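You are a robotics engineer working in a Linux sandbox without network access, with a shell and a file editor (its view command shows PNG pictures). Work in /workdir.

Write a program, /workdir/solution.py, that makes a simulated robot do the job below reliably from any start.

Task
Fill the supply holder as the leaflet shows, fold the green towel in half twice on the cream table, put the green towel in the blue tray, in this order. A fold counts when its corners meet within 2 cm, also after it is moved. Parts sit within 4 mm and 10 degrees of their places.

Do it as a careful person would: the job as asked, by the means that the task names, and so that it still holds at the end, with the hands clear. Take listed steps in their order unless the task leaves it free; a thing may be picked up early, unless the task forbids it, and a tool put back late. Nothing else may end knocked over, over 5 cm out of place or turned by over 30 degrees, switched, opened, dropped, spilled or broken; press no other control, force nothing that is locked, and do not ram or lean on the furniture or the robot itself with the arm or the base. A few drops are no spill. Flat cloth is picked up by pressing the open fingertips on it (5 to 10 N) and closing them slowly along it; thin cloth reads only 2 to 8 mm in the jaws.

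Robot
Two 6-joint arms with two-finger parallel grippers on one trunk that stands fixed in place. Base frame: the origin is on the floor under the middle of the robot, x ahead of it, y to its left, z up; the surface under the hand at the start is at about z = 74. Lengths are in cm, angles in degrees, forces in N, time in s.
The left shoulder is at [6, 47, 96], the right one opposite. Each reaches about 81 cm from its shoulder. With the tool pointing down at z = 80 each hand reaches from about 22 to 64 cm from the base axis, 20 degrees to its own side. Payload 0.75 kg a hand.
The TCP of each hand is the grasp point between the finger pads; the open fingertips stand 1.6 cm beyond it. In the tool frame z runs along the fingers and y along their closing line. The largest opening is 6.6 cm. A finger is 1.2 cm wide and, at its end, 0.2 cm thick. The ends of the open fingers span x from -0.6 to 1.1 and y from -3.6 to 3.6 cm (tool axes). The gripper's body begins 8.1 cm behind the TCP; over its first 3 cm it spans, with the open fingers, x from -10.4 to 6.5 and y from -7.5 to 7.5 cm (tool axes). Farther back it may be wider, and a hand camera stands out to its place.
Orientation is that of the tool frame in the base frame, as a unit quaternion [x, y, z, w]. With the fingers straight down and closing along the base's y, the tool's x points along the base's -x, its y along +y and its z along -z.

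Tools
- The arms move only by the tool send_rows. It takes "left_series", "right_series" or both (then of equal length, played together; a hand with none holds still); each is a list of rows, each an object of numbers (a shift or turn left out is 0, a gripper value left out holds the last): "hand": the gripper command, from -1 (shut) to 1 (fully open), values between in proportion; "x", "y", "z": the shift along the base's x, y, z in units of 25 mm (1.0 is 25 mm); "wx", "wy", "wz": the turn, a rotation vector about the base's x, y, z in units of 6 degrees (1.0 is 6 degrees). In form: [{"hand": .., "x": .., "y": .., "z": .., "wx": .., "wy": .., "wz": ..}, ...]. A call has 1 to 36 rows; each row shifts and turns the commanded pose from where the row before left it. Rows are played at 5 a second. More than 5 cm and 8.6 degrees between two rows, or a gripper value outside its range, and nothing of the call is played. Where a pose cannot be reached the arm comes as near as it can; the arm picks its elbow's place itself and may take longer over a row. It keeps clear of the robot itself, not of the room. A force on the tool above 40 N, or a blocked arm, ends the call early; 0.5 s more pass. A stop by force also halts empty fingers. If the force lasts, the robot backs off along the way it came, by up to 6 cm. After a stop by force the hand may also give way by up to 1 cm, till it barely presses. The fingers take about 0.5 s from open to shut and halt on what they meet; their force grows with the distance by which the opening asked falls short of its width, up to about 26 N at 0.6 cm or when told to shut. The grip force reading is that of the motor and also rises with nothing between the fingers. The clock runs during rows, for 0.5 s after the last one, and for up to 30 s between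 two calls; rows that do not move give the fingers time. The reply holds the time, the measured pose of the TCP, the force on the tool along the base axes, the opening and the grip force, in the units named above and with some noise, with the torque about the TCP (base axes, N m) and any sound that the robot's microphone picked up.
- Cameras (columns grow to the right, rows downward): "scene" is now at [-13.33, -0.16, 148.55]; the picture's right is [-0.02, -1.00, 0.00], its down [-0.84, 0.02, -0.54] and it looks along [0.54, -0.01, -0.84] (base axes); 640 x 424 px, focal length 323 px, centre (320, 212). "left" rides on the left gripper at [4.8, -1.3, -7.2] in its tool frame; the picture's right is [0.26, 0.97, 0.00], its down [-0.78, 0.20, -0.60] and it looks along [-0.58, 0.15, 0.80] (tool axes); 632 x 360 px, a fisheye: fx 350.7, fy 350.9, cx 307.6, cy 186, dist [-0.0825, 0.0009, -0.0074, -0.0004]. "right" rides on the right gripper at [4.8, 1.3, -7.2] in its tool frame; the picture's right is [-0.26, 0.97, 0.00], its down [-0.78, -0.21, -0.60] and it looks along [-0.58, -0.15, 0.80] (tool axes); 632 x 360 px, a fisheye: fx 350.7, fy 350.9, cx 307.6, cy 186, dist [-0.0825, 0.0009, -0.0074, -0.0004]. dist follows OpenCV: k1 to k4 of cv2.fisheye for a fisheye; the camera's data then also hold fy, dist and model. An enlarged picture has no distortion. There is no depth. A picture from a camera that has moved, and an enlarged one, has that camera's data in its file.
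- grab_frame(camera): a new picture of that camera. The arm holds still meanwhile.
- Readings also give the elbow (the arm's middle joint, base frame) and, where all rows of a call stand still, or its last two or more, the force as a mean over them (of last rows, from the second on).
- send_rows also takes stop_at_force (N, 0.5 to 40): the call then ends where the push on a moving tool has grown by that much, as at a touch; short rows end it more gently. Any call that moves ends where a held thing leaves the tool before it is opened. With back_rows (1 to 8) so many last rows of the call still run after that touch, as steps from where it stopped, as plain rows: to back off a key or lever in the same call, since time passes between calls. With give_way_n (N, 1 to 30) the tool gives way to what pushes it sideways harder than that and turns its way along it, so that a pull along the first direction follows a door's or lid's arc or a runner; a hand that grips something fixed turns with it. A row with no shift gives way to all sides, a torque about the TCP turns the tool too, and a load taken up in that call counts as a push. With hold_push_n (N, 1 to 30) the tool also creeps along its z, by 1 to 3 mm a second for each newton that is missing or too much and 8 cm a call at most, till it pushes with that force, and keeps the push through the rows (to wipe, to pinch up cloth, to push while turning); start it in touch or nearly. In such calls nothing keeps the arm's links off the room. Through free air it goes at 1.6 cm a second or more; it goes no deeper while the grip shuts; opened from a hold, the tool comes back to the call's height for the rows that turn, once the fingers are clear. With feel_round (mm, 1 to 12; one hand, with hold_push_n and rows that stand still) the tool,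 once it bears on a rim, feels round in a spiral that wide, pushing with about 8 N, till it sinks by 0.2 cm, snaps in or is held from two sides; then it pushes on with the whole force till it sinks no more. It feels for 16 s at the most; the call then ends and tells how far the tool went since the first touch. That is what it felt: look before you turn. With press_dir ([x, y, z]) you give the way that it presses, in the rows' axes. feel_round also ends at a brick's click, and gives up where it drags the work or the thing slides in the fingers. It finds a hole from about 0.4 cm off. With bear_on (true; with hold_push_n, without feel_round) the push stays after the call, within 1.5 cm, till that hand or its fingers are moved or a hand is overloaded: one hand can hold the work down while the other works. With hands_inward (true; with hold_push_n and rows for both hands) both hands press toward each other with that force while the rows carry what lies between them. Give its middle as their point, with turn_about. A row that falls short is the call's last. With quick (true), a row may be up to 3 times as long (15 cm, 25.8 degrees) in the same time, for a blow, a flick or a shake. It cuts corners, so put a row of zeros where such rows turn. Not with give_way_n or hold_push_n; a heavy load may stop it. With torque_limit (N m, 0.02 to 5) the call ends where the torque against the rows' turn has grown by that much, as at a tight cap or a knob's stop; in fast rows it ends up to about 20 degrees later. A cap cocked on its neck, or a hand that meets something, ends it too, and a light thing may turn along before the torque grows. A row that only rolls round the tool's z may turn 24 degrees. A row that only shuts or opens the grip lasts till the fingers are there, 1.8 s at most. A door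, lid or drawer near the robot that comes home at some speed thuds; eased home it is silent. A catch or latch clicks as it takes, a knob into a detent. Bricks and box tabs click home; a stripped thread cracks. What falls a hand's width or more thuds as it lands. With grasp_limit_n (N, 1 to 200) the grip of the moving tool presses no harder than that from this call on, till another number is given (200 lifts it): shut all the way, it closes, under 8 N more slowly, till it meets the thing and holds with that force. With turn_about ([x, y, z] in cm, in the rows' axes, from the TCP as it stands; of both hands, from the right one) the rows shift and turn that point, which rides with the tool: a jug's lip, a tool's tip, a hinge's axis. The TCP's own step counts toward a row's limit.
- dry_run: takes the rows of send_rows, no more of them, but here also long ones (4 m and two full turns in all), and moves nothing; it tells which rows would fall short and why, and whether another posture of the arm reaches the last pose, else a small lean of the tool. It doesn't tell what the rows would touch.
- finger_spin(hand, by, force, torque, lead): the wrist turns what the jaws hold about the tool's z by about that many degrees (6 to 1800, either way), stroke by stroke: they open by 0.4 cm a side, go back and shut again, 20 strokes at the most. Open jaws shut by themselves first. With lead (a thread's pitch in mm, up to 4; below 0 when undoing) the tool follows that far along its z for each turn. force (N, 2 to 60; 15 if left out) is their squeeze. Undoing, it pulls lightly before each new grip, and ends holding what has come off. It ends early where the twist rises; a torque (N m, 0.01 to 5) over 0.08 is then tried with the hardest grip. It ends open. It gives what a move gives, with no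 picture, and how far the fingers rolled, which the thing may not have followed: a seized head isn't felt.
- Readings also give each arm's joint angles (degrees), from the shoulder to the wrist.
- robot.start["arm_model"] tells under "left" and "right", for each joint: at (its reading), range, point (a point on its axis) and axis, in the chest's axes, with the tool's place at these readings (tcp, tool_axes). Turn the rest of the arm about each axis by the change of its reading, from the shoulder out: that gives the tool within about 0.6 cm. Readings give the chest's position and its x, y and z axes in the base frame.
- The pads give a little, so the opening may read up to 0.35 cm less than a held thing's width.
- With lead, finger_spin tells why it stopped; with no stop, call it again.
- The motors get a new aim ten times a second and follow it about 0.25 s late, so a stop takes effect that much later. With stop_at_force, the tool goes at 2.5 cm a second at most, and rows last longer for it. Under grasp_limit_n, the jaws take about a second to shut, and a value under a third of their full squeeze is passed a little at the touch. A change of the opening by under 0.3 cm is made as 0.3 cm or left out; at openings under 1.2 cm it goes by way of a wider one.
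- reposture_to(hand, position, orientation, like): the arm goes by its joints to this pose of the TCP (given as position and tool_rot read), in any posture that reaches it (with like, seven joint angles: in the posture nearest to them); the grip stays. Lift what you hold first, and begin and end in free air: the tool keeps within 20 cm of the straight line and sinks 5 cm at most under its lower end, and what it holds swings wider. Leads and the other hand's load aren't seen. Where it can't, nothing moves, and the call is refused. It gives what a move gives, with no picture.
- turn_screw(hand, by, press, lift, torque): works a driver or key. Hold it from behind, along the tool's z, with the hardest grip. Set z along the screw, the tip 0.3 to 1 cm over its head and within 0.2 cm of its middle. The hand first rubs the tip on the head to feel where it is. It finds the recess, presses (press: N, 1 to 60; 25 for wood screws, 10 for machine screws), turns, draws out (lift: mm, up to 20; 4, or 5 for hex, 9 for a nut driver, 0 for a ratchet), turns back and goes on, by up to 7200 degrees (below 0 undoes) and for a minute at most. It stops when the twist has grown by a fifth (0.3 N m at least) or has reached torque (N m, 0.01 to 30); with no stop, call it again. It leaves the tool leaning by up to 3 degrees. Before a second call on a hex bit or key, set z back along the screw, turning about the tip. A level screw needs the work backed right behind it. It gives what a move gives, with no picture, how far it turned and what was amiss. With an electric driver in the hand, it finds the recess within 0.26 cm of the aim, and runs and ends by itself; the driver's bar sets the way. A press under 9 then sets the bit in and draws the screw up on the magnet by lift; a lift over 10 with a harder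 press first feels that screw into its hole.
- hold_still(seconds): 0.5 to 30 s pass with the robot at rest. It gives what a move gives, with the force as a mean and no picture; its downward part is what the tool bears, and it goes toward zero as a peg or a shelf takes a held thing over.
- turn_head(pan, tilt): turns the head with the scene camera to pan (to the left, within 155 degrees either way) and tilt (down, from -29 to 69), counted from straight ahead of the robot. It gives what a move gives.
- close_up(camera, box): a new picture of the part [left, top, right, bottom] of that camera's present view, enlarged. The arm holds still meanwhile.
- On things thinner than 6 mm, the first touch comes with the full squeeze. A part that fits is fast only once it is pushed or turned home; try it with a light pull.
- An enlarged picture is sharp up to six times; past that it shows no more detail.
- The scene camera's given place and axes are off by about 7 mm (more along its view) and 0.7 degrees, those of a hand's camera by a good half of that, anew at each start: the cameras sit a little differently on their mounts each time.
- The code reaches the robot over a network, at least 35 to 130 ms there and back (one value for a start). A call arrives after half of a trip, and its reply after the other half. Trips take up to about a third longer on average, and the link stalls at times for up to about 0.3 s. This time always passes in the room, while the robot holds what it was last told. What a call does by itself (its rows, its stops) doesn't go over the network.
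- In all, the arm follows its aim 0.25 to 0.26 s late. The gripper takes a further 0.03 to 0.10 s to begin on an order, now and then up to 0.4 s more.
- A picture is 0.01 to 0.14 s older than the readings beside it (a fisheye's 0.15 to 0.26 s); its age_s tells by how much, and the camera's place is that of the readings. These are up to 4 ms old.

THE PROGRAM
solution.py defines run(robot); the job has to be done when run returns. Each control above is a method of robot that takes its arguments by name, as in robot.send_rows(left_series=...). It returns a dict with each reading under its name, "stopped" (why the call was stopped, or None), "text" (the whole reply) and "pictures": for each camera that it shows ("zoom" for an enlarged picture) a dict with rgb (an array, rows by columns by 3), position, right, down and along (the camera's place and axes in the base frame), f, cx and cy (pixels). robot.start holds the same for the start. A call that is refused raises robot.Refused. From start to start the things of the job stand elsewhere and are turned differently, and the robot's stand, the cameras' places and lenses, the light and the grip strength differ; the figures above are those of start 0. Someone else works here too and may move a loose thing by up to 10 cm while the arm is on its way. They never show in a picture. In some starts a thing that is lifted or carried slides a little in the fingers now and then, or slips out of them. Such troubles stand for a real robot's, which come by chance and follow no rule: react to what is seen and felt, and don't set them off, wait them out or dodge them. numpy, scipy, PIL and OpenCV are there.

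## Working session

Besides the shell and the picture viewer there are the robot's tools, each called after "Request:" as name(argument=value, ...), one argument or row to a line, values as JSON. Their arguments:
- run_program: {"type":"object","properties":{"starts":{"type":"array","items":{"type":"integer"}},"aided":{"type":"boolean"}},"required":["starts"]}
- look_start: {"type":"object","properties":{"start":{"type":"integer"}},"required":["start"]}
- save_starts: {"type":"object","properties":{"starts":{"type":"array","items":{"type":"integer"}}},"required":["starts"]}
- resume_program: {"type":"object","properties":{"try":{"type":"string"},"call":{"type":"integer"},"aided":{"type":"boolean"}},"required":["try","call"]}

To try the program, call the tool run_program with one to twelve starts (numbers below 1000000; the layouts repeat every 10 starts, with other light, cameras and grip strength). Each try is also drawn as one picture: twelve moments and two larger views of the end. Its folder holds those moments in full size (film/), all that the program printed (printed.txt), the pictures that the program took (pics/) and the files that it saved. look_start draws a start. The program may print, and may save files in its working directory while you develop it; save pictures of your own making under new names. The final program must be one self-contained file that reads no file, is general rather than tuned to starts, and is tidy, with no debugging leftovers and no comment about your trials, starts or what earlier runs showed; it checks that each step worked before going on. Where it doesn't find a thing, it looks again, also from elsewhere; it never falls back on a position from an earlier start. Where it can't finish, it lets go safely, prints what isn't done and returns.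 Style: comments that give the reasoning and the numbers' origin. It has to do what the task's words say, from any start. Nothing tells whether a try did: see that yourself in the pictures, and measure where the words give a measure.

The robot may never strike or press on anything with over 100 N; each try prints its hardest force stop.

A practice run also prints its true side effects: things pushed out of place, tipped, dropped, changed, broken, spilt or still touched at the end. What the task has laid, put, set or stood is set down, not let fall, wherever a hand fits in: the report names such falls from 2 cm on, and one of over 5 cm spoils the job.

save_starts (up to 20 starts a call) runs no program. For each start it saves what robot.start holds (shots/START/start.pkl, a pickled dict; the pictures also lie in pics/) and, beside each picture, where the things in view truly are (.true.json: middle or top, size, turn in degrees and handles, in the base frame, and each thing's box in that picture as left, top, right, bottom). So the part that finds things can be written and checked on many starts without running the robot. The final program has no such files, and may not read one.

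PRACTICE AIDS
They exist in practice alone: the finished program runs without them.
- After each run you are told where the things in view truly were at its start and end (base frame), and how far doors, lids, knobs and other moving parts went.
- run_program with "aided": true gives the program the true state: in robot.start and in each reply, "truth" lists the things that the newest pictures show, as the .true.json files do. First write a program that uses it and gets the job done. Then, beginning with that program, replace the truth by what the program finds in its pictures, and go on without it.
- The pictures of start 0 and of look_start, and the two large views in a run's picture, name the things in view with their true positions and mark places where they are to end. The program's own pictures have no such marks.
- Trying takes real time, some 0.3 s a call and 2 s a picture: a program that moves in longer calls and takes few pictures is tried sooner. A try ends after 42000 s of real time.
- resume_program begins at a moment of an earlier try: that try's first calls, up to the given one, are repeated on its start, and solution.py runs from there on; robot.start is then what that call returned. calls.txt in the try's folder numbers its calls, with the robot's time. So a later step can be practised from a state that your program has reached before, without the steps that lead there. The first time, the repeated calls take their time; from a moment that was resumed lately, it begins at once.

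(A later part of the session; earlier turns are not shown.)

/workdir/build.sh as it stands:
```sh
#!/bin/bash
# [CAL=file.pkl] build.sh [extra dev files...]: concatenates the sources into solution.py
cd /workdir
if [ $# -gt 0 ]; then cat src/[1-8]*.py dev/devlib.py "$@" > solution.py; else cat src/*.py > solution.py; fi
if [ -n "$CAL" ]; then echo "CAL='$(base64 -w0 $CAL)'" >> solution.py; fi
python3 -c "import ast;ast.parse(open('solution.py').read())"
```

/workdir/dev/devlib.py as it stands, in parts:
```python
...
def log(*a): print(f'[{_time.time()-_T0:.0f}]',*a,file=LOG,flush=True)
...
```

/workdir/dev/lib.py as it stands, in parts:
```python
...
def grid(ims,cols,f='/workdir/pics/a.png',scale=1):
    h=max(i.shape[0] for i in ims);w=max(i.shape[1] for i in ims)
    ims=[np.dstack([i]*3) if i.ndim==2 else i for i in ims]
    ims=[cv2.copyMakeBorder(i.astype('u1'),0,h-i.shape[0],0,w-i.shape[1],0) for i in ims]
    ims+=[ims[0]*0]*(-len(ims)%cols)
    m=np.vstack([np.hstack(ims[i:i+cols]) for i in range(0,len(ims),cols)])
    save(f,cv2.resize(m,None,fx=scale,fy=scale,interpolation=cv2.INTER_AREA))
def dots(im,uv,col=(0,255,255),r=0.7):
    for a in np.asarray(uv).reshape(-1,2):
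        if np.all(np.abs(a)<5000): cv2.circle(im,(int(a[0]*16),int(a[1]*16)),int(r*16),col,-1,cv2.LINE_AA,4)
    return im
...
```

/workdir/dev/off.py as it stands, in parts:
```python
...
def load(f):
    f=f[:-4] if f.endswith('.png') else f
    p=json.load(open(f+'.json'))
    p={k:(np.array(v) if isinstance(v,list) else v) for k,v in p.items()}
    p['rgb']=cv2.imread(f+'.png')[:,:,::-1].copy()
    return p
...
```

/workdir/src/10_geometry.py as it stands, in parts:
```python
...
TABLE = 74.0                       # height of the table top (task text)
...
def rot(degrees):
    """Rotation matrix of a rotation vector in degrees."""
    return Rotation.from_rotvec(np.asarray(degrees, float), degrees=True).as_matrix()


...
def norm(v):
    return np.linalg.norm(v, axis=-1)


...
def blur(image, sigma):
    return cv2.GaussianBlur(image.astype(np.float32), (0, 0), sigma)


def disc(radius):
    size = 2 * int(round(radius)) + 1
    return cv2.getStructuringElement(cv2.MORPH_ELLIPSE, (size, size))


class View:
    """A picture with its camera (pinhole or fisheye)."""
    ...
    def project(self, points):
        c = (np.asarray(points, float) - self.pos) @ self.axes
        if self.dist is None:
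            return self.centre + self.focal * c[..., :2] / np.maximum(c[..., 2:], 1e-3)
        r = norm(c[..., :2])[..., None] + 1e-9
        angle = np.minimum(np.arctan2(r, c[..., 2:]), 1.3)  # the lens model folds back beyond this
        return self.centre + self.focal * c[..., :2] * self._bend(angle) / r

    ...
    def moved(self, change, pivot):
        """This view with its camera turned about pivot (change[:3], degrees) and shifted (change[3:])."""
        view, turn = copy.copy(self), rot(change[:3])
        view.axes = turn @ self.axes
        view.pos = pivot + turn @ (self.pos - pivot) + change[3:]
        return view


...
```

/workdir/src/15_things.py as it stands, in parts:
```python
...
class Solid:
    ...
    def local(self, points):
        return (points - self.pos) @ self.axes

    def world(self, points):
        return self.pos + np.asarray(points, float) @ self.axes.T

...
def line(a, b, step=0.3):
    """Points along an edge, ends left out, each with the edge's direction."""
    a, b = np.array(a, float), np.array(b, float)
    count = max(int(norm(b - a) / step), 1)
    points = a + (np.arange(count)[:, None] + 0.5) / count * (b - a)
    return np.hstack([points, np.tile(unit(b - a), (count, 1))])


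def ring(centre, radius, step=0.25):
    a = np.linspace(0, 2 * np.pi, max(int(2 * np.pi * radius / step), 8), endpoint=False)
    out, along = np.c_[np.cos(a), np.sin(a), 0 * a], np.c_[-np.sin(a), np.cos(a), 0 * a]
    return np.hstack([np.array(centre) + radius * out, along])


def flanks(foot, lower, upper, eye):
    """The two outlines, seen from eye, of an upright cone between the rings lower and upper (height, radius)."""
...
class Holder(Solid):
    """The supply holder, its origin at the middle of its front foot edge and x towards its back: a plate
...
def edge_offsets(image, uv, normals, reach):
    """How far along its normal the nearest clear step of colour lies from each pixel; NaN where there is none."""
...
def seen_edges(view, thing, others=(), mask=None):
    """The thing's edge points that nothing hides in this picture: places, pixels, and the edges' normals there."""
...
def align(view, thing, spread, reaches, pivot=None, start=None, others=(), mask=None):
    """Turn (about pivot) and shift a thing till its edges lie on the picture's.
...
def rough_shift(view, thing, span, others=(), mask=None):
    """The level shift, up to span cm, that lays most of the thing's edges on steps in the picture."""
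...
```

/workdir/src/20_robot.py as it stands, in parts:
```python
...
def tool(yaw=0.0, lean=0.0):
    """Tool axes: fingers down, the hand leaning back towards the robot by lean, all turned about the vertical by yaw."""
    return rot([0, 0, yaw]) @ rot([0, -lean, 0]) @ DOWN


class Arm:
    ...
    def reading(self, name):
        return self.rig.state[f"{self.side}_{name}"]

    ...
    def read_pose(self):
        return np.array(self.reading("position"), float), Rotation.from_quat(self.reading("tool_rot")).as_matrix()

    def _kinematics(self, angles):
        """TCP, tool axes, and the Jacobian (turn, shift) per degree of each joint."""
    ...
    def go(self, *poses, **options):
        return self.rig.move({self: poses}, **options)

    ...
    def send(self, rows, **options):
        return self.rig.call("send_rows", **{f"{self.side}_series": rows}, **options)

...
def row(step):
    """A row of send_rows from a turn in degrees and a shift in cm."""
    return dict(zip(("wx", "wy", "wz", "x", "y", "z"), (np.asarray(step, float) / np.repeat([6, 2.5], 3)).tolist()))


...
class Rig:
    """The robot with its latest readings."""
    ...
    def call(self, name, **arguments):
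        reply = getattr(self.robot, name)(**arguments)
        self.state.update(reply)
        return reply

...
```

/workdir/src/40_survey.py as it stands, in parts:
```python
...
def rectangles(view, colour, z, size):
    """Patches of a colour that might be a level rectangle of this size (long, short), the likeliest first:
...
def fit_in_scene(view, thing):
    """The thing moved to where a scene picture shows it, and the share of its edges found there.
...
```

Request:
run_program(
  starts=[101,104],
  aided=true,
)

```text
start 101: the program ran to its end; ended at 65 s after 59 calls; force stops 0; side effects: none; picture: runs/030_start101/film.png
truly, at the start (base frame, cm): green wire spool middle [42.2, 47.9, 75.5], turned -106.0 degrees; red wire spool middle [43.5, 39.5, 75.5], turned 169.0 degrees; black wire spool middle [41.1, 29.8, 75.5], turned 156.0 degrees; glue bottle middle [32.7, 34.9, 77.9], turned -107.0 degrees; blue fuse jar middle [29.2, 43.0, 76.1], turned 176.0 degrees; yellow grease pot middle [32.2, 53.2, 75.6], turned 138.0 degrees; green towel middle [50.4, 0.6, 74.1], its own corners [[35.0, 20.6, 74.1], [37.2, -19.4, 74.1], [64.9, -19.0, 74.1], [62.7, 21.1, 74.1]], 100% lying open; cream table top [60.0, 1.5, 74.0], turned -90.0 degrees; towel tray top [45.0, -33.0, 74.4], turned -90.0 degrees; leaflet middle [76.0, 32.2, 87.3], turned -95.0 degrees; blue tray middle [45.0, -33.0, 75.7], turned -90.0 degrees
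truly, at the end (base frame, cm): green wire spool middle [42.2, 47.9, 75.5], turned -106.0 degrees; red wire spool middle [43.5, 39.5, 75.5], turned 169.0 degrees; black wire spool middle [41.1, 29.8, 75.5], turned 156.0 degrees; glue bottle middle [32.7, 34.9, 77.9], turned -107.0 degrees; blue fuse jar middle [29.2, 43.0, 76.1], turned 176.0 degrees; yellow grease pot middle [32.2, 53.2, 75.6], turned 138.0 degrees; green towel middle [50.4, 0.6, 74.1], its own corners [[35.0, 20.6, 74.1], [37.2, -19.4, 74.1], [64.9, -19.0, 74.1], [62.7, 21.1, 74.1]], 100% lying open; cream table top [60.0, 1.5, 74.0], turned -90.0 degrees; towel tray top [45.0, -33.0, 74.4], turned -90.0 degrees; leaflet middle [76.0, 32.2, 87.3], turned -95.0 degrees; blue tray middle [45.0, -33.0, 75.7], turned -90.0 degrees

start 104: the program ran to its end; ended at 71 s after 59 calls; force stops 0; side effects: none; picture: runs/030_start104/film.png
truly, at the start (base frame, cm): green wire spool middle [44.1, 29.9, 75.5], turned 84.0 degrees; red wire spool middle [34.8, 27.6, 75.5], turned 148.0 degrees; black wire spool middle [34.0, 43.8, 75.5], turned 72.0 degrees; glue bottle middle [42.9, 53.7, 77.9], turned -149.0 degrees; blue fuse jar middle [55.1, 51.4, 76.1], turned 86.0 degrees; yellow grease pot middle [30.4, 36.1, 75.6], turned 148.0 degrees; green towel middle [47.6, -1.1, 74.1], its own corners [[31.8, 18.6, 74.1], [34.8, -21.4, 74.1], [62.5, -20.4, 74.1], [59.5, 19.6, 74.1]], 100% lying open; cream table top [60.0, 1.5, 74.0], turned -90.0 degrees; towel tray top [45.0, -33.0, 74.4], turned -90.0 degrees; blue tray middle [45.0, -33.0, 75.7], turned -90.0 degrees
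truly, at the end (base frame, cm): green wire spool middle [44.1, 29.9, 75.5], turned 84.0 degrees; red wire spool middle [34.8, 27.6, 75.5], turned 148.0 degrees; black wire spool middle [34.0, 43.8, 75.5], turned 72.0 degrees; glue bottle middle [42.9, 53.7, 77.9], turned -149.0 degrees; blue fuse jar middle [55.1, 51.4, 76.1], turned 86.0 degrees; yellow grease pot middle [30.4, 36.1, 75.6], turned 148.0 degrees; green towel middle [47.6, -1.1, 74.1], its own corners [[31.8, 18.6, 74.1], [34.8, -21.4, 74.1], [62.5, -20.4, 74.1], [59.5, 19.6, 74.1]], 100% lying open; cream table top [60.0, 1.5, 74.0], turned -90.0 degrees; towel tray top [45.0, -33.0, 74.4], turned -90.0 degrees; leaflet middle [78.1, 20.8, 87.3], turned -93.0 degrees; blue tray middle [45.0, -33.0, 75.7], turned -90.0 degrees
```

```bash
cd /workdir; paste <(cut -d' ' -f2- runs/030_start101/log.txt) <(cut -d' ' -f3- runs/030_start104/log.txt) | tr -s ' '; grep -A32 'felt' runs/029_start107/log.txt | head -0; grep -B2 -A3 SETB runs/029_start107/log.txt | cut -c1-200
```

```text
3 [-0.02 -0.08 -0. ] [-0.01 0.02 -0.06] [-0.02 0.01 -0.03]	[-0.02 -0.08 -0. ] [-0.03 -0.04 -0.05] [-0.02 0.01 -0.03]
3 [-0.02 -0.08 -0. ] [-0.03 -0.03 -0.19] [-0.02 0. -0.03]	[-0.02 -0.08 -0. ] [-0.01 0. -0.02] [-0.03 0. -0.04]
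3 [-0.02 -0.08 -0. ] [-0.19 -0.02 -0.09] [0.01 0. 0. ]	[-0.02 -0.08 -0. ] [-0.06 -0.19 -0.05] [-0.01 0.01 -0.02]
3 [0.02 0.08 0. ] [-0.01 0. -0.01] [0.01 0. 0. ]	[0.02 0.08 0. ] [ 0.01 0.05 -0.01] [-0.01 0.01 -0.02]
3 [0.02 0.08 0. ] [0.15 0.01 0.03] [-0.01 0.01 -0.02]	[0.02 0.08 0. ] [-0.01 0.01 -0.02] [-0.02 0.03 -0.02]
3 [0.02 0.08 0. ] [ 0. 0.01 -0.01] [-0.01 0. -0.01]	[0.02 0.08 0. ] [-0.04 0.08 -0.01] [-0.01 0.01 -0.01]
3 [-0.01 -0.04 -0. ] [ 0. 0.01 -0.01] [-0.03 0. -0.02]	[-0.01 -0.04 -0. ] [ 0. 0.01 -0.01] [-0.01 0.01 -0.01]
3 [-0.01 -0.04 -0. ] [-0.01 0. -0.01] [ 0. 0.01 -0.01]	[-0.01 -0.04 -0. ] [ 0. 0.01 -0.01] [ 0. 0. -0.03]
3 [-0.01 -0.04 -0. ] [ 0. 0. -0.01] [-0.02 0.01 -0.01]	[-0.01 -0.04 -0. ] [-0.01 0.01 -0.01] [ 0. 0. -0.01]
3 [-0.01 -0.04 -0. ] [-0.09 -0.02 -0.04] [0.01 0. 0. ]	[-0.01 -0.04 -0. ] [-0.06 -0.16 -0.03] [ 0. 0.01 -0.01]
3 [0.04 0.16 0.01] [0.11 0.04 0.03] [-0.01 0.01 -0.01]	[0.04 0.16 0.01] [0.06 0.13 0.02] [ 0. 0.01 -0.01]
3 [-0.04 -0.16 -0.01] [-0.09 -0.05 0. ] [ 0. -0.01 -0.01]	[-0.04 -0.16 -0.01] [-0.05 0.02 -0.01] [ 0. 0. -0.01]
4 [-0.1 0.03 -0.02] [0.02 0. 0. ] [-0.02 0.01 -0.02]	[-0.1 0.03 -0.02] [0. 0. 0.] [ 0. 0. -0.01]
4 [-0.1 0.03 -0.02] [-0.06 -0.07 -0.07] [-0.07 0.05 -0.03]	[-0.1 0.03 -0.02] [-0.02 -0.02 -0.01] [-0.01 0. -0.01]
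4 [-0.1 0.03 -0.02] [-0.15 0.07 -0.01] [ 0. 0.01 -0.01]	[-0.1 0.03 -0.02] [-0.22 -0.03 -0.04] [ 0. 0.01 -0.01]
4 [ 0.1 -0.03 0.02] [-0.01 0. 0. ] [0. 0. 0.]	[ 0.1 -0.03 0.02] [ 0.08 -0.02 0.01] [-0.01 0.01 -0.01]
4 [ 0.1 -0.03 0.02] [-0.01 -0.04 0. ] [0.01 0. 0.01]	[ 0.1 -0.03 0.02] [ 0.12 -0.02 0.01] [ 0. 0.01 -0.01]
4 [ 0.1 -0.03 0.02] [ 0.22 -0.07 0.02] [0.01 0. 0. ]	[ 0.1 -0.03 0.02] [ 0.03 -0.01 0. ] [ 0. 0. -0.01]
4 [-0.05 0.01 -0.01] [0. 0. 0.] [0. 0.01 0. ]	[-0.05 0.01 -0.01] [0. 0. 0.] [ 0. 0.01 -0.01]
4 [-0.05 0.01 -0.01] [0. 0. 0.] [-0.01 0. -0.01]	[-0.05 0.01 -0.01] [ 0.02 -0.01 0. ] [-0.01 0.01 -0.01]
4 [-0.05 0.01 -0.01] [-0.11 0.05 -0.03] [0.01 0. 0. ]	[-0.05 0.01 -0.01] [-0.16 0.13 -0.04] [0.01 0. 0.01]
4 [-0.05 0.01 -0.01] [-0.02 0.01 0. ] [0. 0.01 0. ]	[-0.05 0.01 -0.01] [0.01 0. 0. ] [0.01 0. 0. ]
4 [ 0.2 -0.05 0.04] [ 0.15 -0.07 0.04] [0.01 0.01 0. ]	[ 0.2 -0.05 0.04] [ 0.06 -0.15 0.02] [0.02 0.01 0.01]
4 [-0.2 0.05 -0.04] [-0.15 0.08 -0.04] [0. 0. 0.]	[-0.2 0.05 -0.04] [-0.07 0.11 -0.01] [-0.01 0.01 0. ]
down [ 0.12 -0.04 0.04]	[ 0.09 -0.01 0. ]
down [ 0.13 -0.04 -0.13]	[ 0.13 -0.05 -0.27]
down [ 0.03 0. -0.44]	[ 0.03 -0.03 -0.28]
down [ 0.01 0. -0.34]	[-0.04 0.04 -0.5 ]
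down [-0.05 0.02 -0.47]	[ 0. -0.02 -0.4 ]
push [ 0.05 -0.01 -0.77]	[ 0.02 0.01 -0.81]
push [-0.08 0.01 -0.93]	[-0.06 0.01 -0.87]
down [-0.01 0.01 -0.43]	[-0.02 0.02 -0.28]
down [ 0.06 0. -0.3 ]	[ 0. 0. -0.44]
[552]  travel 11.8 [-0.32 -0.25  0.14] None
[556]  seen None
[556] SETBACK the grease pot is no longer where it was
[567] grease pot [59.59 54.2  74.  ]
[567] fuse jar [43.83 36.61 74.  ]
[568] plans [(np.float64(0.87), array([ -0., -10.,  -0.]), array([ -0., -10.,  -0.]))]
```

```bash
cd /workdir; cat > dev/exp21.py <<'E'
def run(robot):
    rig=Rig(robot); A=rig.left; R=tool(0,12)
    A.go((np.array([55,36,92.]),R),(np.array([55,36,88.]),R),speed=17); rig.call('hold_still',seconds=1)
    def wig(x,w=3):
        z=np.r_[A.read_pose()[1][:,2]*w,0,0,0]
        p0=A.read_pose()[0]; A.send([row(x/2+z),row(x/2-z)]); return A.read_pose()[0]-p0
    for j in (3,4):
        for s in (.3,.3,.3,-.3,-.3,-.3,.15,.15,.15,.15,-.6,.6):
            J=A._kinematics(np.array(A.reading('joint angles')))[2]; x=J[:,j]*s
            log(j,x[3:],wig(x))
    for k in range(6): log('down',wig(np.array([0,0,0,0,0,-.3])))
E
./build.sh dev/exp21.py
```

```text
(no output)
```

Request:
run_program(
  starts=[101,104],
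  aided=true,
)

```text
start 101: the program ran to its end; ended at 32 s after 32 calls; force stops 0; side effects: none; picture: runs/031_start101/film.png
truly, at the start (base frame, cm): green wire spool middle [42.2, 47.9, 75.5], turned -106.0 degrees; red wire spool middle [43.5, 39.5, 75.5], turned 169.0 degrees; black wire spool middle [41.1, 29.8, 75.5], turned 156.0 degrees; glue bottle middle [32.7, 34.9, 77.9], turned -107.0 degrees; blue fuse jar middle [29.2, 43.0, 76.1], turned 176.0 degrees; yellow grease pot middle [32.2, 53.2, 75.6], turned 138.0 degrees; green towel middle [50.4, 0.6, 74.1], its own corners [[35.0, 20.6, 74.1], [37.2, -19.4, 74.1], [64.9, -19.0, 74.1], [62.7, 21.1, 74.1]], 100% lying open; cream table top [60.0, 1.5, 74.0], turned -90.0 degrees; towel tray top [45.0, -33.0, 74.4], turned -90.0 degrees; leaflet middle [76.0, 32.2, 87.3], turned -95.0 degrees; blue tray middle [45.0, -33.0, 75.7], turned -90.0 degrees
truly, at the end (base frame, cm): green wire spool middle [42.2, 47.9, 75.5], turned -106.0 degrees; red wire spool middle [43.5, 39.5, 75.5], turned 169.0 degrees; black wire spool middle [41.1, 29.8, 75.5], turned 156.0 degrees; glue bottle middle [32.7, 34.9, 77.9], turned -107.0 degrees; blue fuse jar middle [29.2, 43.0, 76.1], turned 176.0 degrees; yellow grease pot middle [32.2, 53.2, 75.6], turned 138.0 degrees; green towel middle [50.4, 0.6, 74.1], its own corners [[35.0, 20.6, 74.1], [37.2, -19.4, 74.1], [64.9, -19.0, 74.1], [62.7, 21.1, 74.1]], 100% lying open; cream table top [60.0, 1.5, 74.0], turned -90.0 degrees; towel tray top [45.0, -33.0, 74.4], turned -90.0 degrees; leaflet middle [76.0, 32.2, 87.3], turned -95.0 degrees; blue tray middle [45.0, -33.0, 75.7], turned -90.0 degrees

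start 104: the program ran to its end; ended at 36 s after 32 calls; force stops 0; side effects: none; picture: runs/031_start104/film.png
truly, at the start (base frame, cm): green wire spool middle [44.1, 29.9, 75.5], turned 84.0 degrees; red wire spool middle [34.8, 27.6, 75.5], turned 148.0 degrees; black wire spool middle [34.0, 43.8, 75.5], turned 72.0 degrees; glue bottle middle [42.9, 53.7, 77.9], turned -149.0 degrees; blue fuse jar middle [55.1, 51.4, 76.1], turned 86.0 degrees; yellow grease pot middle [30.4, 36.1, 75.6], turned 148.0 degrees; green towel middle [47.6, -1.1, 74.1], its own corners [[31.8, 18.6, 74.1], [34.8, -21.4, 74.1], [62.5, -20.4, 74.1], [59.5, 19.6, 74.1]], 100% lying open; cream table top [60.0, 1.5, 74.0], turned -90.0 degrees; towel tray top [45.0, -33.0, 74.4], turned -90.0 degrees; blue tray middle [45.0, -33.0, 75.7], turned -90.0 degrees
truly, at the end (base frame, cm): green wire spool middle [44.1, 29.9, 75.5], turned 84.0 degrees; red wire spool middle [34.8, 27.6, 75.5], turned 148.0 degrees; black wire spool middle [34.0, 43.8, 75.5], turned 72.0 degrees; glue bottle middle [42.9, 53.7, 77.9], turned -149.0 degrees; blue fuse jar middle [55.1, 51.4, 76.1], turned 86.0 degrees; yellow grease pot middle [30.4, 36.1, 75.6], turned 148.0 degrees; green towel middle [47.6, -1.1, 74.1], its own corners [[31.8, 18.6, 74.1], [34.8, -21.4, 74.1], [62.5, -20.4, 74.1], [59.5, 19.6, 74.1]], 100% lying open; cream table top [60.0, 1.5, 74.0], turned -90.0 degrees; towel tray top [45.0, -33.0, 74.4], turned -90.0 degrees; leaflet middle [78.1, 20.8, 87.3], turned -93.0 degrees; blue tray middle [45.0, -33.0, 75.7], turned -90.0 degrees
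```

```bash
cd /workdir; paste <(cut -d' ' -f2- runs/031_start101/log.txt) <(cut -d']' -f3- runs/031_start104/log.txt) | tr -s ' '
```

```text
3 [-0.02 -0.08 -0. ] [-0.21 0.03 -0.3 ]	 [-0.07 -0.06 -0.08]
3 [-0.02 -0.08 -0. ] [-0.04 -0.16 -0.04]	 [-0.15 -0.14 -0.21]
3 [-0.02 -0.08 -0. ] [-0.01 -0.01 -0.01]	 [ 0.04 -0.02 0. ]
3 [0.02 0.08 0. ] [ 0.13 -0.02 -0.05]	 [0.03 0.05 0.02]
3 [0.02 0.08 0. ] [-0.04 0.18 0.01]	 [-0.02 0.11 -0.04]
3 [0.02 0.08 0. ] [-0.03 -0.01 -0.01]	 [-0.05 0.1 -0.02]
3 [-0.01 -0.04 -0. ] [-0.02 0.02 -0.01]	 [-0.05 -0.01 -0.02]
3 [-0.01 -0.04 -0. ] [ 0.11 -0.04 0. ]	 [ 0.16 -0.07 0.04]
3 [-0.01 -0.04 -0. ] [-0.01 -0.01 -0.01]	 [-0.24 0.04 -0.05]
3 [-0.01 -0.04 -0. ] [-0.02 -0.03 -0.02]	 [ 0.12 -0.17 -0.02]
3 [0.04 0.16 0.01] [0.04 0.15 0.01]	 [-0.04 0.18 0. ]
3 [-0.04 -0.16 -0.01] [-0.03 -0.15 -0.03]	 [ 0.06 -0.03 0.01]
4 [-0.1 0.03 -0.02] [-0.05 -0.03 -0.01]	 [-0.2 -0.09 -0.05]
4 [-0.1 0.03 -0.02] [-0.26 0.07 -0.06]	 [-0.04 0.05 -0.03]
4 [-0.1 0.03 -0.02] [-0.14 0.05 -0.01]	 [-0.11 0.06 -0.02]
4 [ 0.1 -0.03 0.02] [ 0.12 -0.03 0. ]	 [ 0.14 -0.06 0.02]
4 [ 0.1 -0.03 0.02] [ 0.1 -0.05 0.01]	 [0.02 0.05 0. ]
4 [ 0.1 -0.03 0.02] [0.15 0. 0. ]	 [0.1 0.01 0.02]
4 [-0.05 0.01 -0.01] [-0.09 0.01 0. ]	 [-0.04 -0.04 -0.03]
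4 [-0.05 0.01 -0.01] [-0.1 0.04 -0.02]	 [-0.09 0.01 -0.02]
4 [-0.05 0.01 -0.01] [-0.01 0. -0.01]	 [0.01 0.04 0. ]
4 [-0.05 0.01 -0.01] [-0.14 -0.05 -0.03]	 [-0.12 -0.06 -0.01]
4 [ 0.2 -0.05 0.04] [0.19 0.03 0.03]	 [ 0.21 -0.03 0.03]
4 [-0.2 0.05 -0.04] [-0.12 0.01 -0.01]	 [-0.13 0.09 -0.05]
down [ 0.05 0.03 -0.02]	
down [ 0.21 -0.08 -0.11]	
down [ 0.02 0.04 -0.2 ]	
down [-0.03 0. -0.35]	
down [ 0.05 -0.02 -0.23]	
down [-0.06 0.01 -0.53]	
```

```bash
cd /workdir; cat > /tmp/t.py <<'E'
exec(open('/workdir/dev/lib.py').read())
for FL,RT,PT in ((.57,1.74,3.99),(.8,2.0,4.24)):
  Holder.FLOOR,Holder.RAIL_TOP,Holder.PEG_TOP=FL,RT,PT; out=[]
  for r in sorted(glob.glob('runs/025_*'))[:8]:
    v=View(load(r+'/pics/006_zoom'))
    size=[Holder.WIDTH,Holder.DEPTH]
    for middle,axes in rectangles(v,'wood',TABLE+1,size)[:1]:
        ways=[axes@rot([0,0,t]) for t in (90,-90)]
        h,s=max((fit_in_scene(v,Holder(middle-w[:,0]*size[1]/2,w)) for w in ways),key=lambda f:f[1]); out.append((round(s,2),round(h.pos[2],2)))
  print(np.array(out).T)
E
cat dev/off.py; python3 /tmp/t.py; ls runs/029_start101/k*.jpg | head -5
```

```text
import numpy as np, cv2, json, pickle
from scipy.spatial.transform import Rotation as Rot
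from scipy.optimize import least_squares
np.set_printoptions(precision=2,suppress=True,linewidth=200)
def load(f):
    f=f[:-4] if f.endswith('.png') else f
    p=json.load(open(f+'.json'))
    p={k:(np.array(v) if isinstance(v,list) else v) for k,v in p.items()}
    p['rgb']=cv2.imread(f+'.png')[:,:,::-1].copy()
    return p
def save(f,rgb): cv2.imwrite(f,np.ascontiguousarray(rgb[:,:,::-1]))
[[ 0.8   0.81  0.76  0.77  0.76  0.77  0.79]
 [74.54 71.92 73.81 74.21 73.06 74.69 72.75]]
[[ 0.68  0.7   0.65  0.72  0.67  0.72  0.66]
 [74.19 71.54 73.42 73.84 72.72 74.34 72.34]]
runs/029_start101/k001.jpg
runs/029_start101/k002.jpg
runs/029_start101/k003.jpg
runs/029_start101/k004.jpg
runs/029_start101/k005.jpg
```

View /workdir/runs/029_start101/k001.jpg

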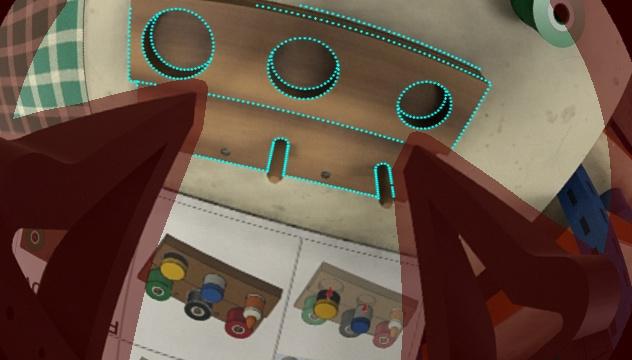

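```bash
cd /workdir; ls runs/029_start101/pics | head -30 | tr '\n' ' '; python3 - <<'E'
import cv2,glob,numpy as np
f=sorted(glob.glob('runs/029_start101/pics/*left.png'))
a=cv2.imread(f[2])[0:160,260:520]; z=cv2.imread(sorted(glob.glob('runs/025_*'))[0]+'/pics/006_zoom.png')
a=cv2.resize(a,None,fx=3.5,fy=3.5,interpolation=cv2.INTER_CUBIC); a=np.clip(a*1.6,0,255).astype('u1')
z=cv2.resize(z,(a.shape[1],int(z.shape[0]*a.shape[1]/z.shape[1])))
cv2.imwrite('pics/a.png',np.vstack([a,z[100:]]))
E
sed -n 1,104p dev/fit_holder.py | head -60
```

```text
000_left.json 000_left.png 000_right.json 000_right.png 000_scene.json 000_scene.png 005_scene.json 005_scene.png 006_zoom.json 006_zoom.png 007_zoom.json 007_zoom.png 008_zoom.json 008_zoom.png 009_zoom.json 009_zoom.png 010_zoom.json 010_zoom.png 011_zoom.json 011_zoom.png 015_left.json 015_left.png 019_left.json 019_left.png 022_left.json 022_left.png 030_left.json 030_left.png 038_left.json 038_left.png import sys; sys.path.insert(0,'dev')
from off import *
from scipy.ndimage import map_coordinates
def camR(p):
    R=np.c_[p['right'],p['down'],p['along']]; u,_,v=np.linalg.svd(R); return u@v
def projc(p,C):
    if 'dist' in p:
        r=np.hypot(C[:,0],C[:,1])+1e-9; th=np.arctan2(r,C[:,2]); k=p['dist']
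        s=th*(1+k[0]*th**2+k[1]*th**4+k[2]*th**6+k[3]*th**8)/r
        return np.c_[p['cx']+p['f']*s*C[:,0],p['cy']+p['fy']*s*C[:,1]]
    return np.c_[p['cx']+p['f']*C[:,0]/C[:,2],p['cy']+p['f']*C[:,1]/C[:,2]]
names='W D hb hr dr xp yp r1 r2 r3 xg yg rg hg xs ys rt'.split()
s0=np.array([21,12,0.8,2.2,5.8,2.9,7.3,1.75,2.05,2.4,9.2,7.3,0.52,4.6,11.1,3.65,0.3])
def model(s,c):
    W,D,hb,hr,dr,xp,yp,r1,r2,r3,xg,yg,rg,hg,xs,ys,rt=s
    P=[];T=[];V=[]
    def line(a,b,n,vis=True):
        a=np.array(a,float);b=np.array(b,float);t=np.linspace(0.06,0.94,n)[:,None]
        P.append(a+t*(b-a));T.append(np.tile((b-a)/np.linalg.norm(b-a),(n,1)));V.append(np.full(n,vis))
    def circ(x,y,z,r,n,vis=None):
        a=np.arange(n)*2*np.pi/n;Q=np.c_[x+r*np.cos(a),y+r*np.sin(a),np.full(n,z)]
        P.append(Q);T.append(np.c_[-np.sin(a),np.cos(a),0*a]);V.append(np.ones(n,bool) if vis is None else vis(Q))
    w=W/2
    line([0,-w,hr],[0,w,hr],40);line([0,-w,0],[0,w,0],40,c[0]<-3)
    line([D,-w,hb],[D,w,hb],40);line([dr,-w,hr],[dr,w,hr],20)
    for g in (-1,1):
        line([0,g*w,hr],[dr,g*w,hr],12);line([dr+1.5,g*w,hb],[D,g*w,hb],10);line([0,g*w,0],[D,g*w,0],10,g*c[1]>w+5)
    for y,r in ((yp,r1),(0,r2),(-yp,r3)):
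        circ(xp,y,hr,r,40)
        def vis(Q):
            X=Q+(c-Q)*((hr-hb)/(c[2]-hb)); return np.hypot(X[:,0]-xp,X[:,1]-y)<r-0.3
        circ(xp,y,hb,r,40,vis)
    for y in (yg,0,-yg):
        d=np.array([xg-c[0],y-c[1]]);L=np.linalg.norm(d);d/=L;a=np.arcsin(rg/L);
        for g in (-1,1):
            n=g*np.array([-d[1],d[0]])*np.cos(a)-d*np.sin(a)
            line([xg+rg*n[0],y+rg*n[1],hb+0.3],[xg+rg*n[0],y+rg*n[1],hg-0.6],8)
        circ(xg,y,hg,rt,10)
        circ(xg,y,hb,rg,12,lambda Q:(Q[:,:2]-[xg,y])@d<-0.2)
    for y in (ys,-ys): circ(xs,y,hb+0.05,0.3,8)
    return np.vstack(P),np.vstack(T),np.concatenate(V)
def pose(p,x):  # camera pose in the holder frame
    return Rot.from_rotvec(x[:3]).as_matrix()@p['R0'],p['c0']+x[3:]
def uv(p,x,s,P=None):
    R,c=pose(p,x)
    if P is None: P=model(s,c)[0]
    return projc(p,(P-c)@R)
def measure(p,x,s,rng):
    R,c=pose(p,x);P,T,V=model(s,c)
    u=uv(p,x,s,P);t=uv(p,x,s,P+0.01*T)-u;t/=np.linalg.norm(t,axis=1)[:,None];n=np.c_[-t[:,1],t[:,0]]
    k=np.arange(-rng-1,rng+1.01,0.5);prof=0
    for o in (-1.5,0,1.5):
        Q=u[:,None]+k[None,:,None]*n[:,None]+o*t[:,None]
        prof=prof+cv2.remap(p['im'],Q[...,0].astype('f4'),Q[...,1].astype('f4'),cv2.INTER_CUBIC)/3
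    g=np.linalg.norm(prof[:,2:]-prof[:,:-2],axis=2);kk=k[1:-1]
    i=np.argmax((g*np.exp(-0.5*(kk/rng)**2))[:,1:-1],1)+1;r=np.arange(len(i))
    a,b,cc=g[r,i-1],g[r,i],g[r,i+1];off=kk[i]+0.5*np.clip(0.5*(a-cc)/(a-2*b+cc-1e-9),-1,1)
    h,w=p['im'].shape[:2]
    ok=V&(b>4)&(b>=a)&(b>=cc)&(u[:,0]>5)&(u[:,0]<w-5)&(u[:,1]>3)&(u[:,1]<h-3)&(cv2.remap(p['occ'],u[None,:,0].astype('f4'),u[None,:,1].astype('f4'),cv2.INTER_NEAREST)[0]==0)
    return u+off[:,None]*n,n,ok
```

View /workdir/pics/a.png

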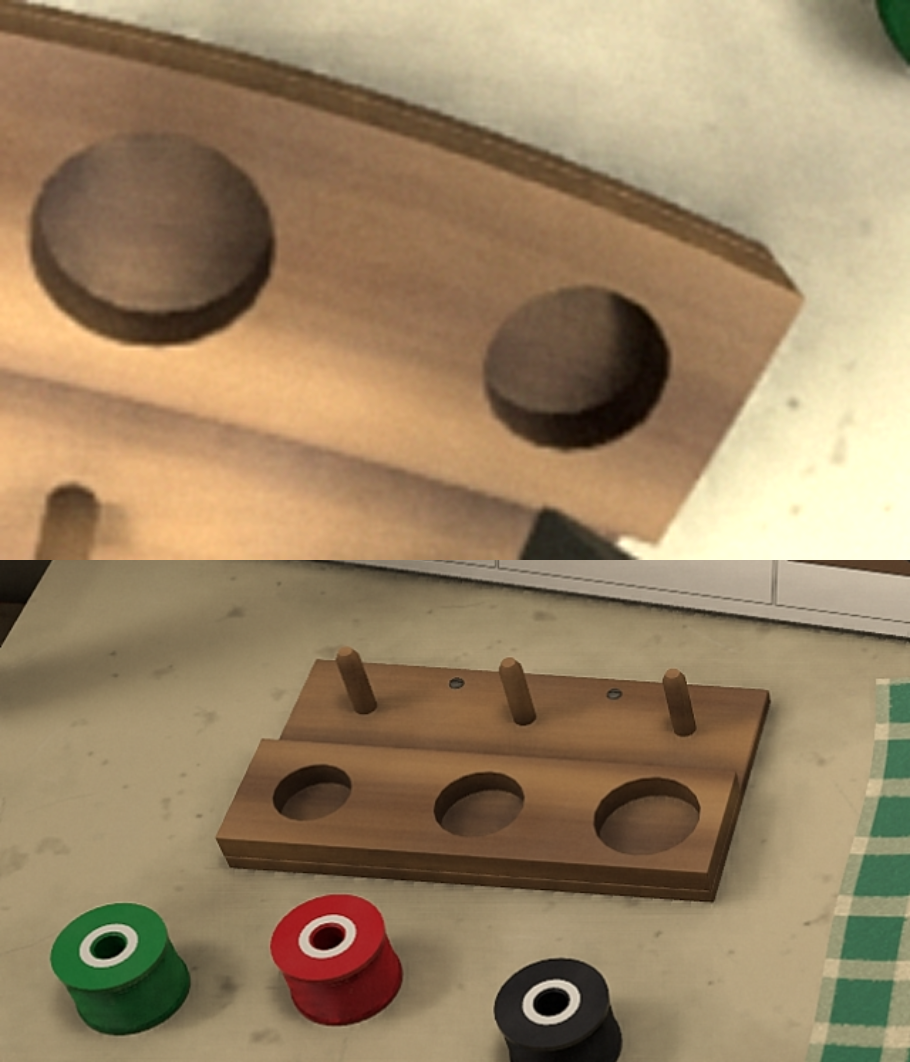

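```bash
cd /workdir; cat > dev/fit_holder2.py <<'E'
exec(open('/workdir/dev/lib.py').read())
names='W D floor top rail xp yp r1 r2 r3 xg yg rg pegtop lip side'.split()
s=np.array([21,12.24,.8,2.0,6.0,3.09,7.28,1.64,1.89,2.24,9.46,7.28,.5,4.24,0.1,0.0])
class H(Holder):
    def set(self,s):
        W,D,fl,top,rail,xp,yp,r1,r2,r3,xg,yg,rg,pt,self.lip,self.side=s
        self.WIDTH,self.DEPTH,self.FLOOR,self.RAIL_DEPTH,self.RAIL_TOP,self.PEG_TOP=W,D,fl,rail,top,pt
        self.POCKETS=[(xp,yp,r1),(xp,0,r2),(xp,-yp,r3)]; self.PEGS=[(xg,yg,rg),(xg,0,rg),(xg,-yg,rg)]; return self
    def edges(self,eye):
        half, back, rail, floor, top = self.WIDTH / 2, self.DEPTH, self.RAIL_DEPTH, self.FLOOR, self.RAIL_TOP
        def L(a,b,n): return line(a,b,norm(np.subtract(a,b))/(n+.5))
        def R(c,r,n): return ring(c,r,2*np.pi*r/(n+.5))
        found = [L([x, -half, z], [x, half, z],60) for x, z in ((-self.lip, 0), (0, top), (rail, top), (back, floor))]
        for g in (-1,1):
            found += [L([x0, g*(half+e), z], [x1, g*(half+e), z],20) for x0, x1, z,e in ((0, rail, top,0), (rail, back, floor,self.side), (0, back, 0,self.side))]
        for x, y, r in self.POCKETS: found += [R([x, y, top], r,44), R([x, y, floor], r,44)]
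        for x, y, r in self.PEGS:
            found += flanks([x, y], (floor, r), (floor+2.7, r), eye) + [R([x, y, floor], r,12),R([x,y,self.PEG_TOP],.29,8)]
        return np.vstack(found)
V=[]
for r in sorted(glob.glob('runs/025_*'))[:8]:
    v=View(load(r+'/pics/006_zoom')); size=[21,12.24]
    m,a=rectangles(v,'wood',TABLE+1,size)[0]; ways=[a@rot([0,0,t]) for t in (90,-90)]
    h,sh=max((fit_in_scene(v,H(m-w[:,0]*6.1,w).set(s)) for w in ways),key=lambda f:f[1]); V.append([v,h,None])
for r in sorted(glob.glob('runs/029_*'))+['runs/026_start101']:
    f=sorted(glob.glob(r+'/pics/*left.png'))[2]; p=load(f); v=View(p)
    m=cv2.erode((blur(v.rgb,1.5).max(2)<45).astype('u1'),disc(6)); m=cv2.dilate(m,disc(12))
    best=None
    for x in {'101':[48.9],'102':[53.9],'104':[48.9],'107':[58.9]}[r[-3:]]:
      for yaw in range(-8,9,2):
        h=H([x,36,74],rot([0,0,yaw])).set(s); st_=rough_shift(v,h,3,(),m)
        c,sh=align(v,h,[3,3,3,1,1,1],(16,12,8,6,5,4,3,2,2),h.world([6,0,0]),st_,(),m)
        if best is None or sh>best[0]: best=(sh,h.moved(c,h.world([6,0,0])))
    print(r,best[0]); 
    if best[0]>.5: V.append([v,best[1],m])
free=[i for i,n in enumerate(names) if n not in('yp','floor')]; s[6]=7.25
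for reach in (6,4,3,2,2):
    obs=[]
    for v,h,m in V:
        h.set(s); E=h.edges(h.local(v.pos)); P,uv,n=seen_edges(v,h,(),m)
        idx=np.array([np.argmin(norm(h.world(E[:,:3])-p)) for p in P]); o=edge_offsets(blur(v.rgb,.7),uv,n,reach); k=np.isfinite(o)
        obs.append((idx[k],(uv+o[:,None]*n)[k],n[k]))
    def f(x):
        t=s.copy(); t[free]=x[:len(free)]; out=[]
        for i,((v,h,m),(idx,uv,n)) in enumerate(zip(V,obs)):
            g=h.moved(x[len(free)+6*i:][:6],h.pos).set(t); E=g.edges(h.local(v.pos))
            out.append(((v.project(g.world(E[idx,:3]))-uv)*n).sum(1))
        return np.concatenate(out)
    r=least_squares(f,np.r_[s[free],np.zeros(6*len(V))],loss='cauchy',f_scale=.25*reach,max_nfev=12)
    s[free]=r.x[:len(free)]
    for i,e in enumerate(V): e[1]=e[1].moved(r.x[len(free)+6*i:][:6],e[1].pos).set(s)
    print(dict(zip(names,s.round(2).tolist())),np.median(np.abs(r.fun)),np.mean(np.abs(r.fun)<1))
grid([dots(v.rgb.copy(),seen_edges(v,h,(),m)[1]) for v,h,m in V[-2:]],1,scale=1.5)
E
time python3 dev/fit_holder2.py
```

```text
Traceback (most recent call last):
  File "/workdir/dev/fit_holder2.py", line 23, in <module>
    m,a=rectangles(v,'wood',TABLE+1,size)[0]; ways=[a@rot([0,0,t]) for t in (90,-90)]
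        ~~~~~~~~~~~~~~~~~~~~~~~~~~~~~~~~~^^^
IndexError: list index out of range

real	0m3.203s
user	0m3.139s
sys	0m0.302s
```

```bash
cd /workdir; sed -i "s|    m,a=rectangles(v,'wood',TABLE+1,size)\[0\]|    if not rectangles(v,'wood',TABLE+1,size): print('none',r); save('pics/b.png',v.rgb); continue\n    m,a=rectangles(v,'wood',TABLE+1,size)[0]|" dev/fit_holder2.py; time python3 dev/fit_holder2.py
```

```text
none runs/025_start116
runs/029_start101 0.7652173913043478
runs/029_start102 0.6075949367088608
runs/029_start104 0.6282051282051282
runs/029_start107 0.7189542483660131
runs/026_start101 0.7186813186813187
{'W': 20.93, 'D': 12.01, 'floor': 0.8, 'top': 1.94, 'rail': 5.81, 'xp': 2.92, 'yp': 7.25, 'r1': 1.62, 'r2': 1.88, 'r3': 2.23, 'xg': 9.25, 'yg': 7.25, 'rg': 0.49, 'pegtop': 4.21, 'lip': -0.02, 'side': -0.01} 0.11634085746017654 0.950734249171009
{'W': 20.93, 'D': 12.0, 'floor': 0.8, 'top': 1.95, 'rail': 5.81, 'xp': 2.92, 'yp': 7.25, 'r1': 1.62, 'r2': 1.88, 'r3': 2.23, 'xg': 9.25, 'yg': 7.25, 'rg': 0.49, 'pegtop': 4.21, 'lip': -0.02, 'side': -0.02} 0.09937953987817631 0.9749729646222771
{'W': 20.93, 'D': 12.0, 'floor': 0.8, 'top': 1.95, 'rail': 5.8, 'xp': 2.92, 'yp': 7.25, 'r1': 1.62, 'r2': 1.88, 'r3': 2.23, 'xg': 9.25, 'yg': 7.25, 'rg': 0.5, 'pegtop': 4.21, 'lip': -0.02, 'side': -0.02} 0.09601020785557074 0.9849388139315971
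{'W': 20.93, 'D': 12.0, 'floor': 0.8, 'top': 1.95, 'rail': 5.8, 'xp': 2.92, 'yp': 7.25, 'r1': 1.62, 'r2': 1.88, 'r3': 2.23, 'xg': 9.25, 'yg': 7.25, 'rg': 0.5, 'pegtop': 4.21, 'lip': -0.02, 'side': -0.02} 0.08561652050154188 0.9953711357249132
{'W': 20.93, 'D': 11.99, 'floor': 0.8, 'top': 1.95, 'rail': 5.8, 'xp': 2.92, 'yp': 7.25, 'r1': 1.62, 'r2': 1.88, 'r3': 2.23, 'xg': 9.25, 'yg': 7.25, 'rg': 0.5, 'pegtop': 4.21, 'lip': -0.02, 'side': -0.02} 0.08604999777055648 0.9944088143397467
real	1m5.291s
user	1m9.488s
sys	0m1.008s
```

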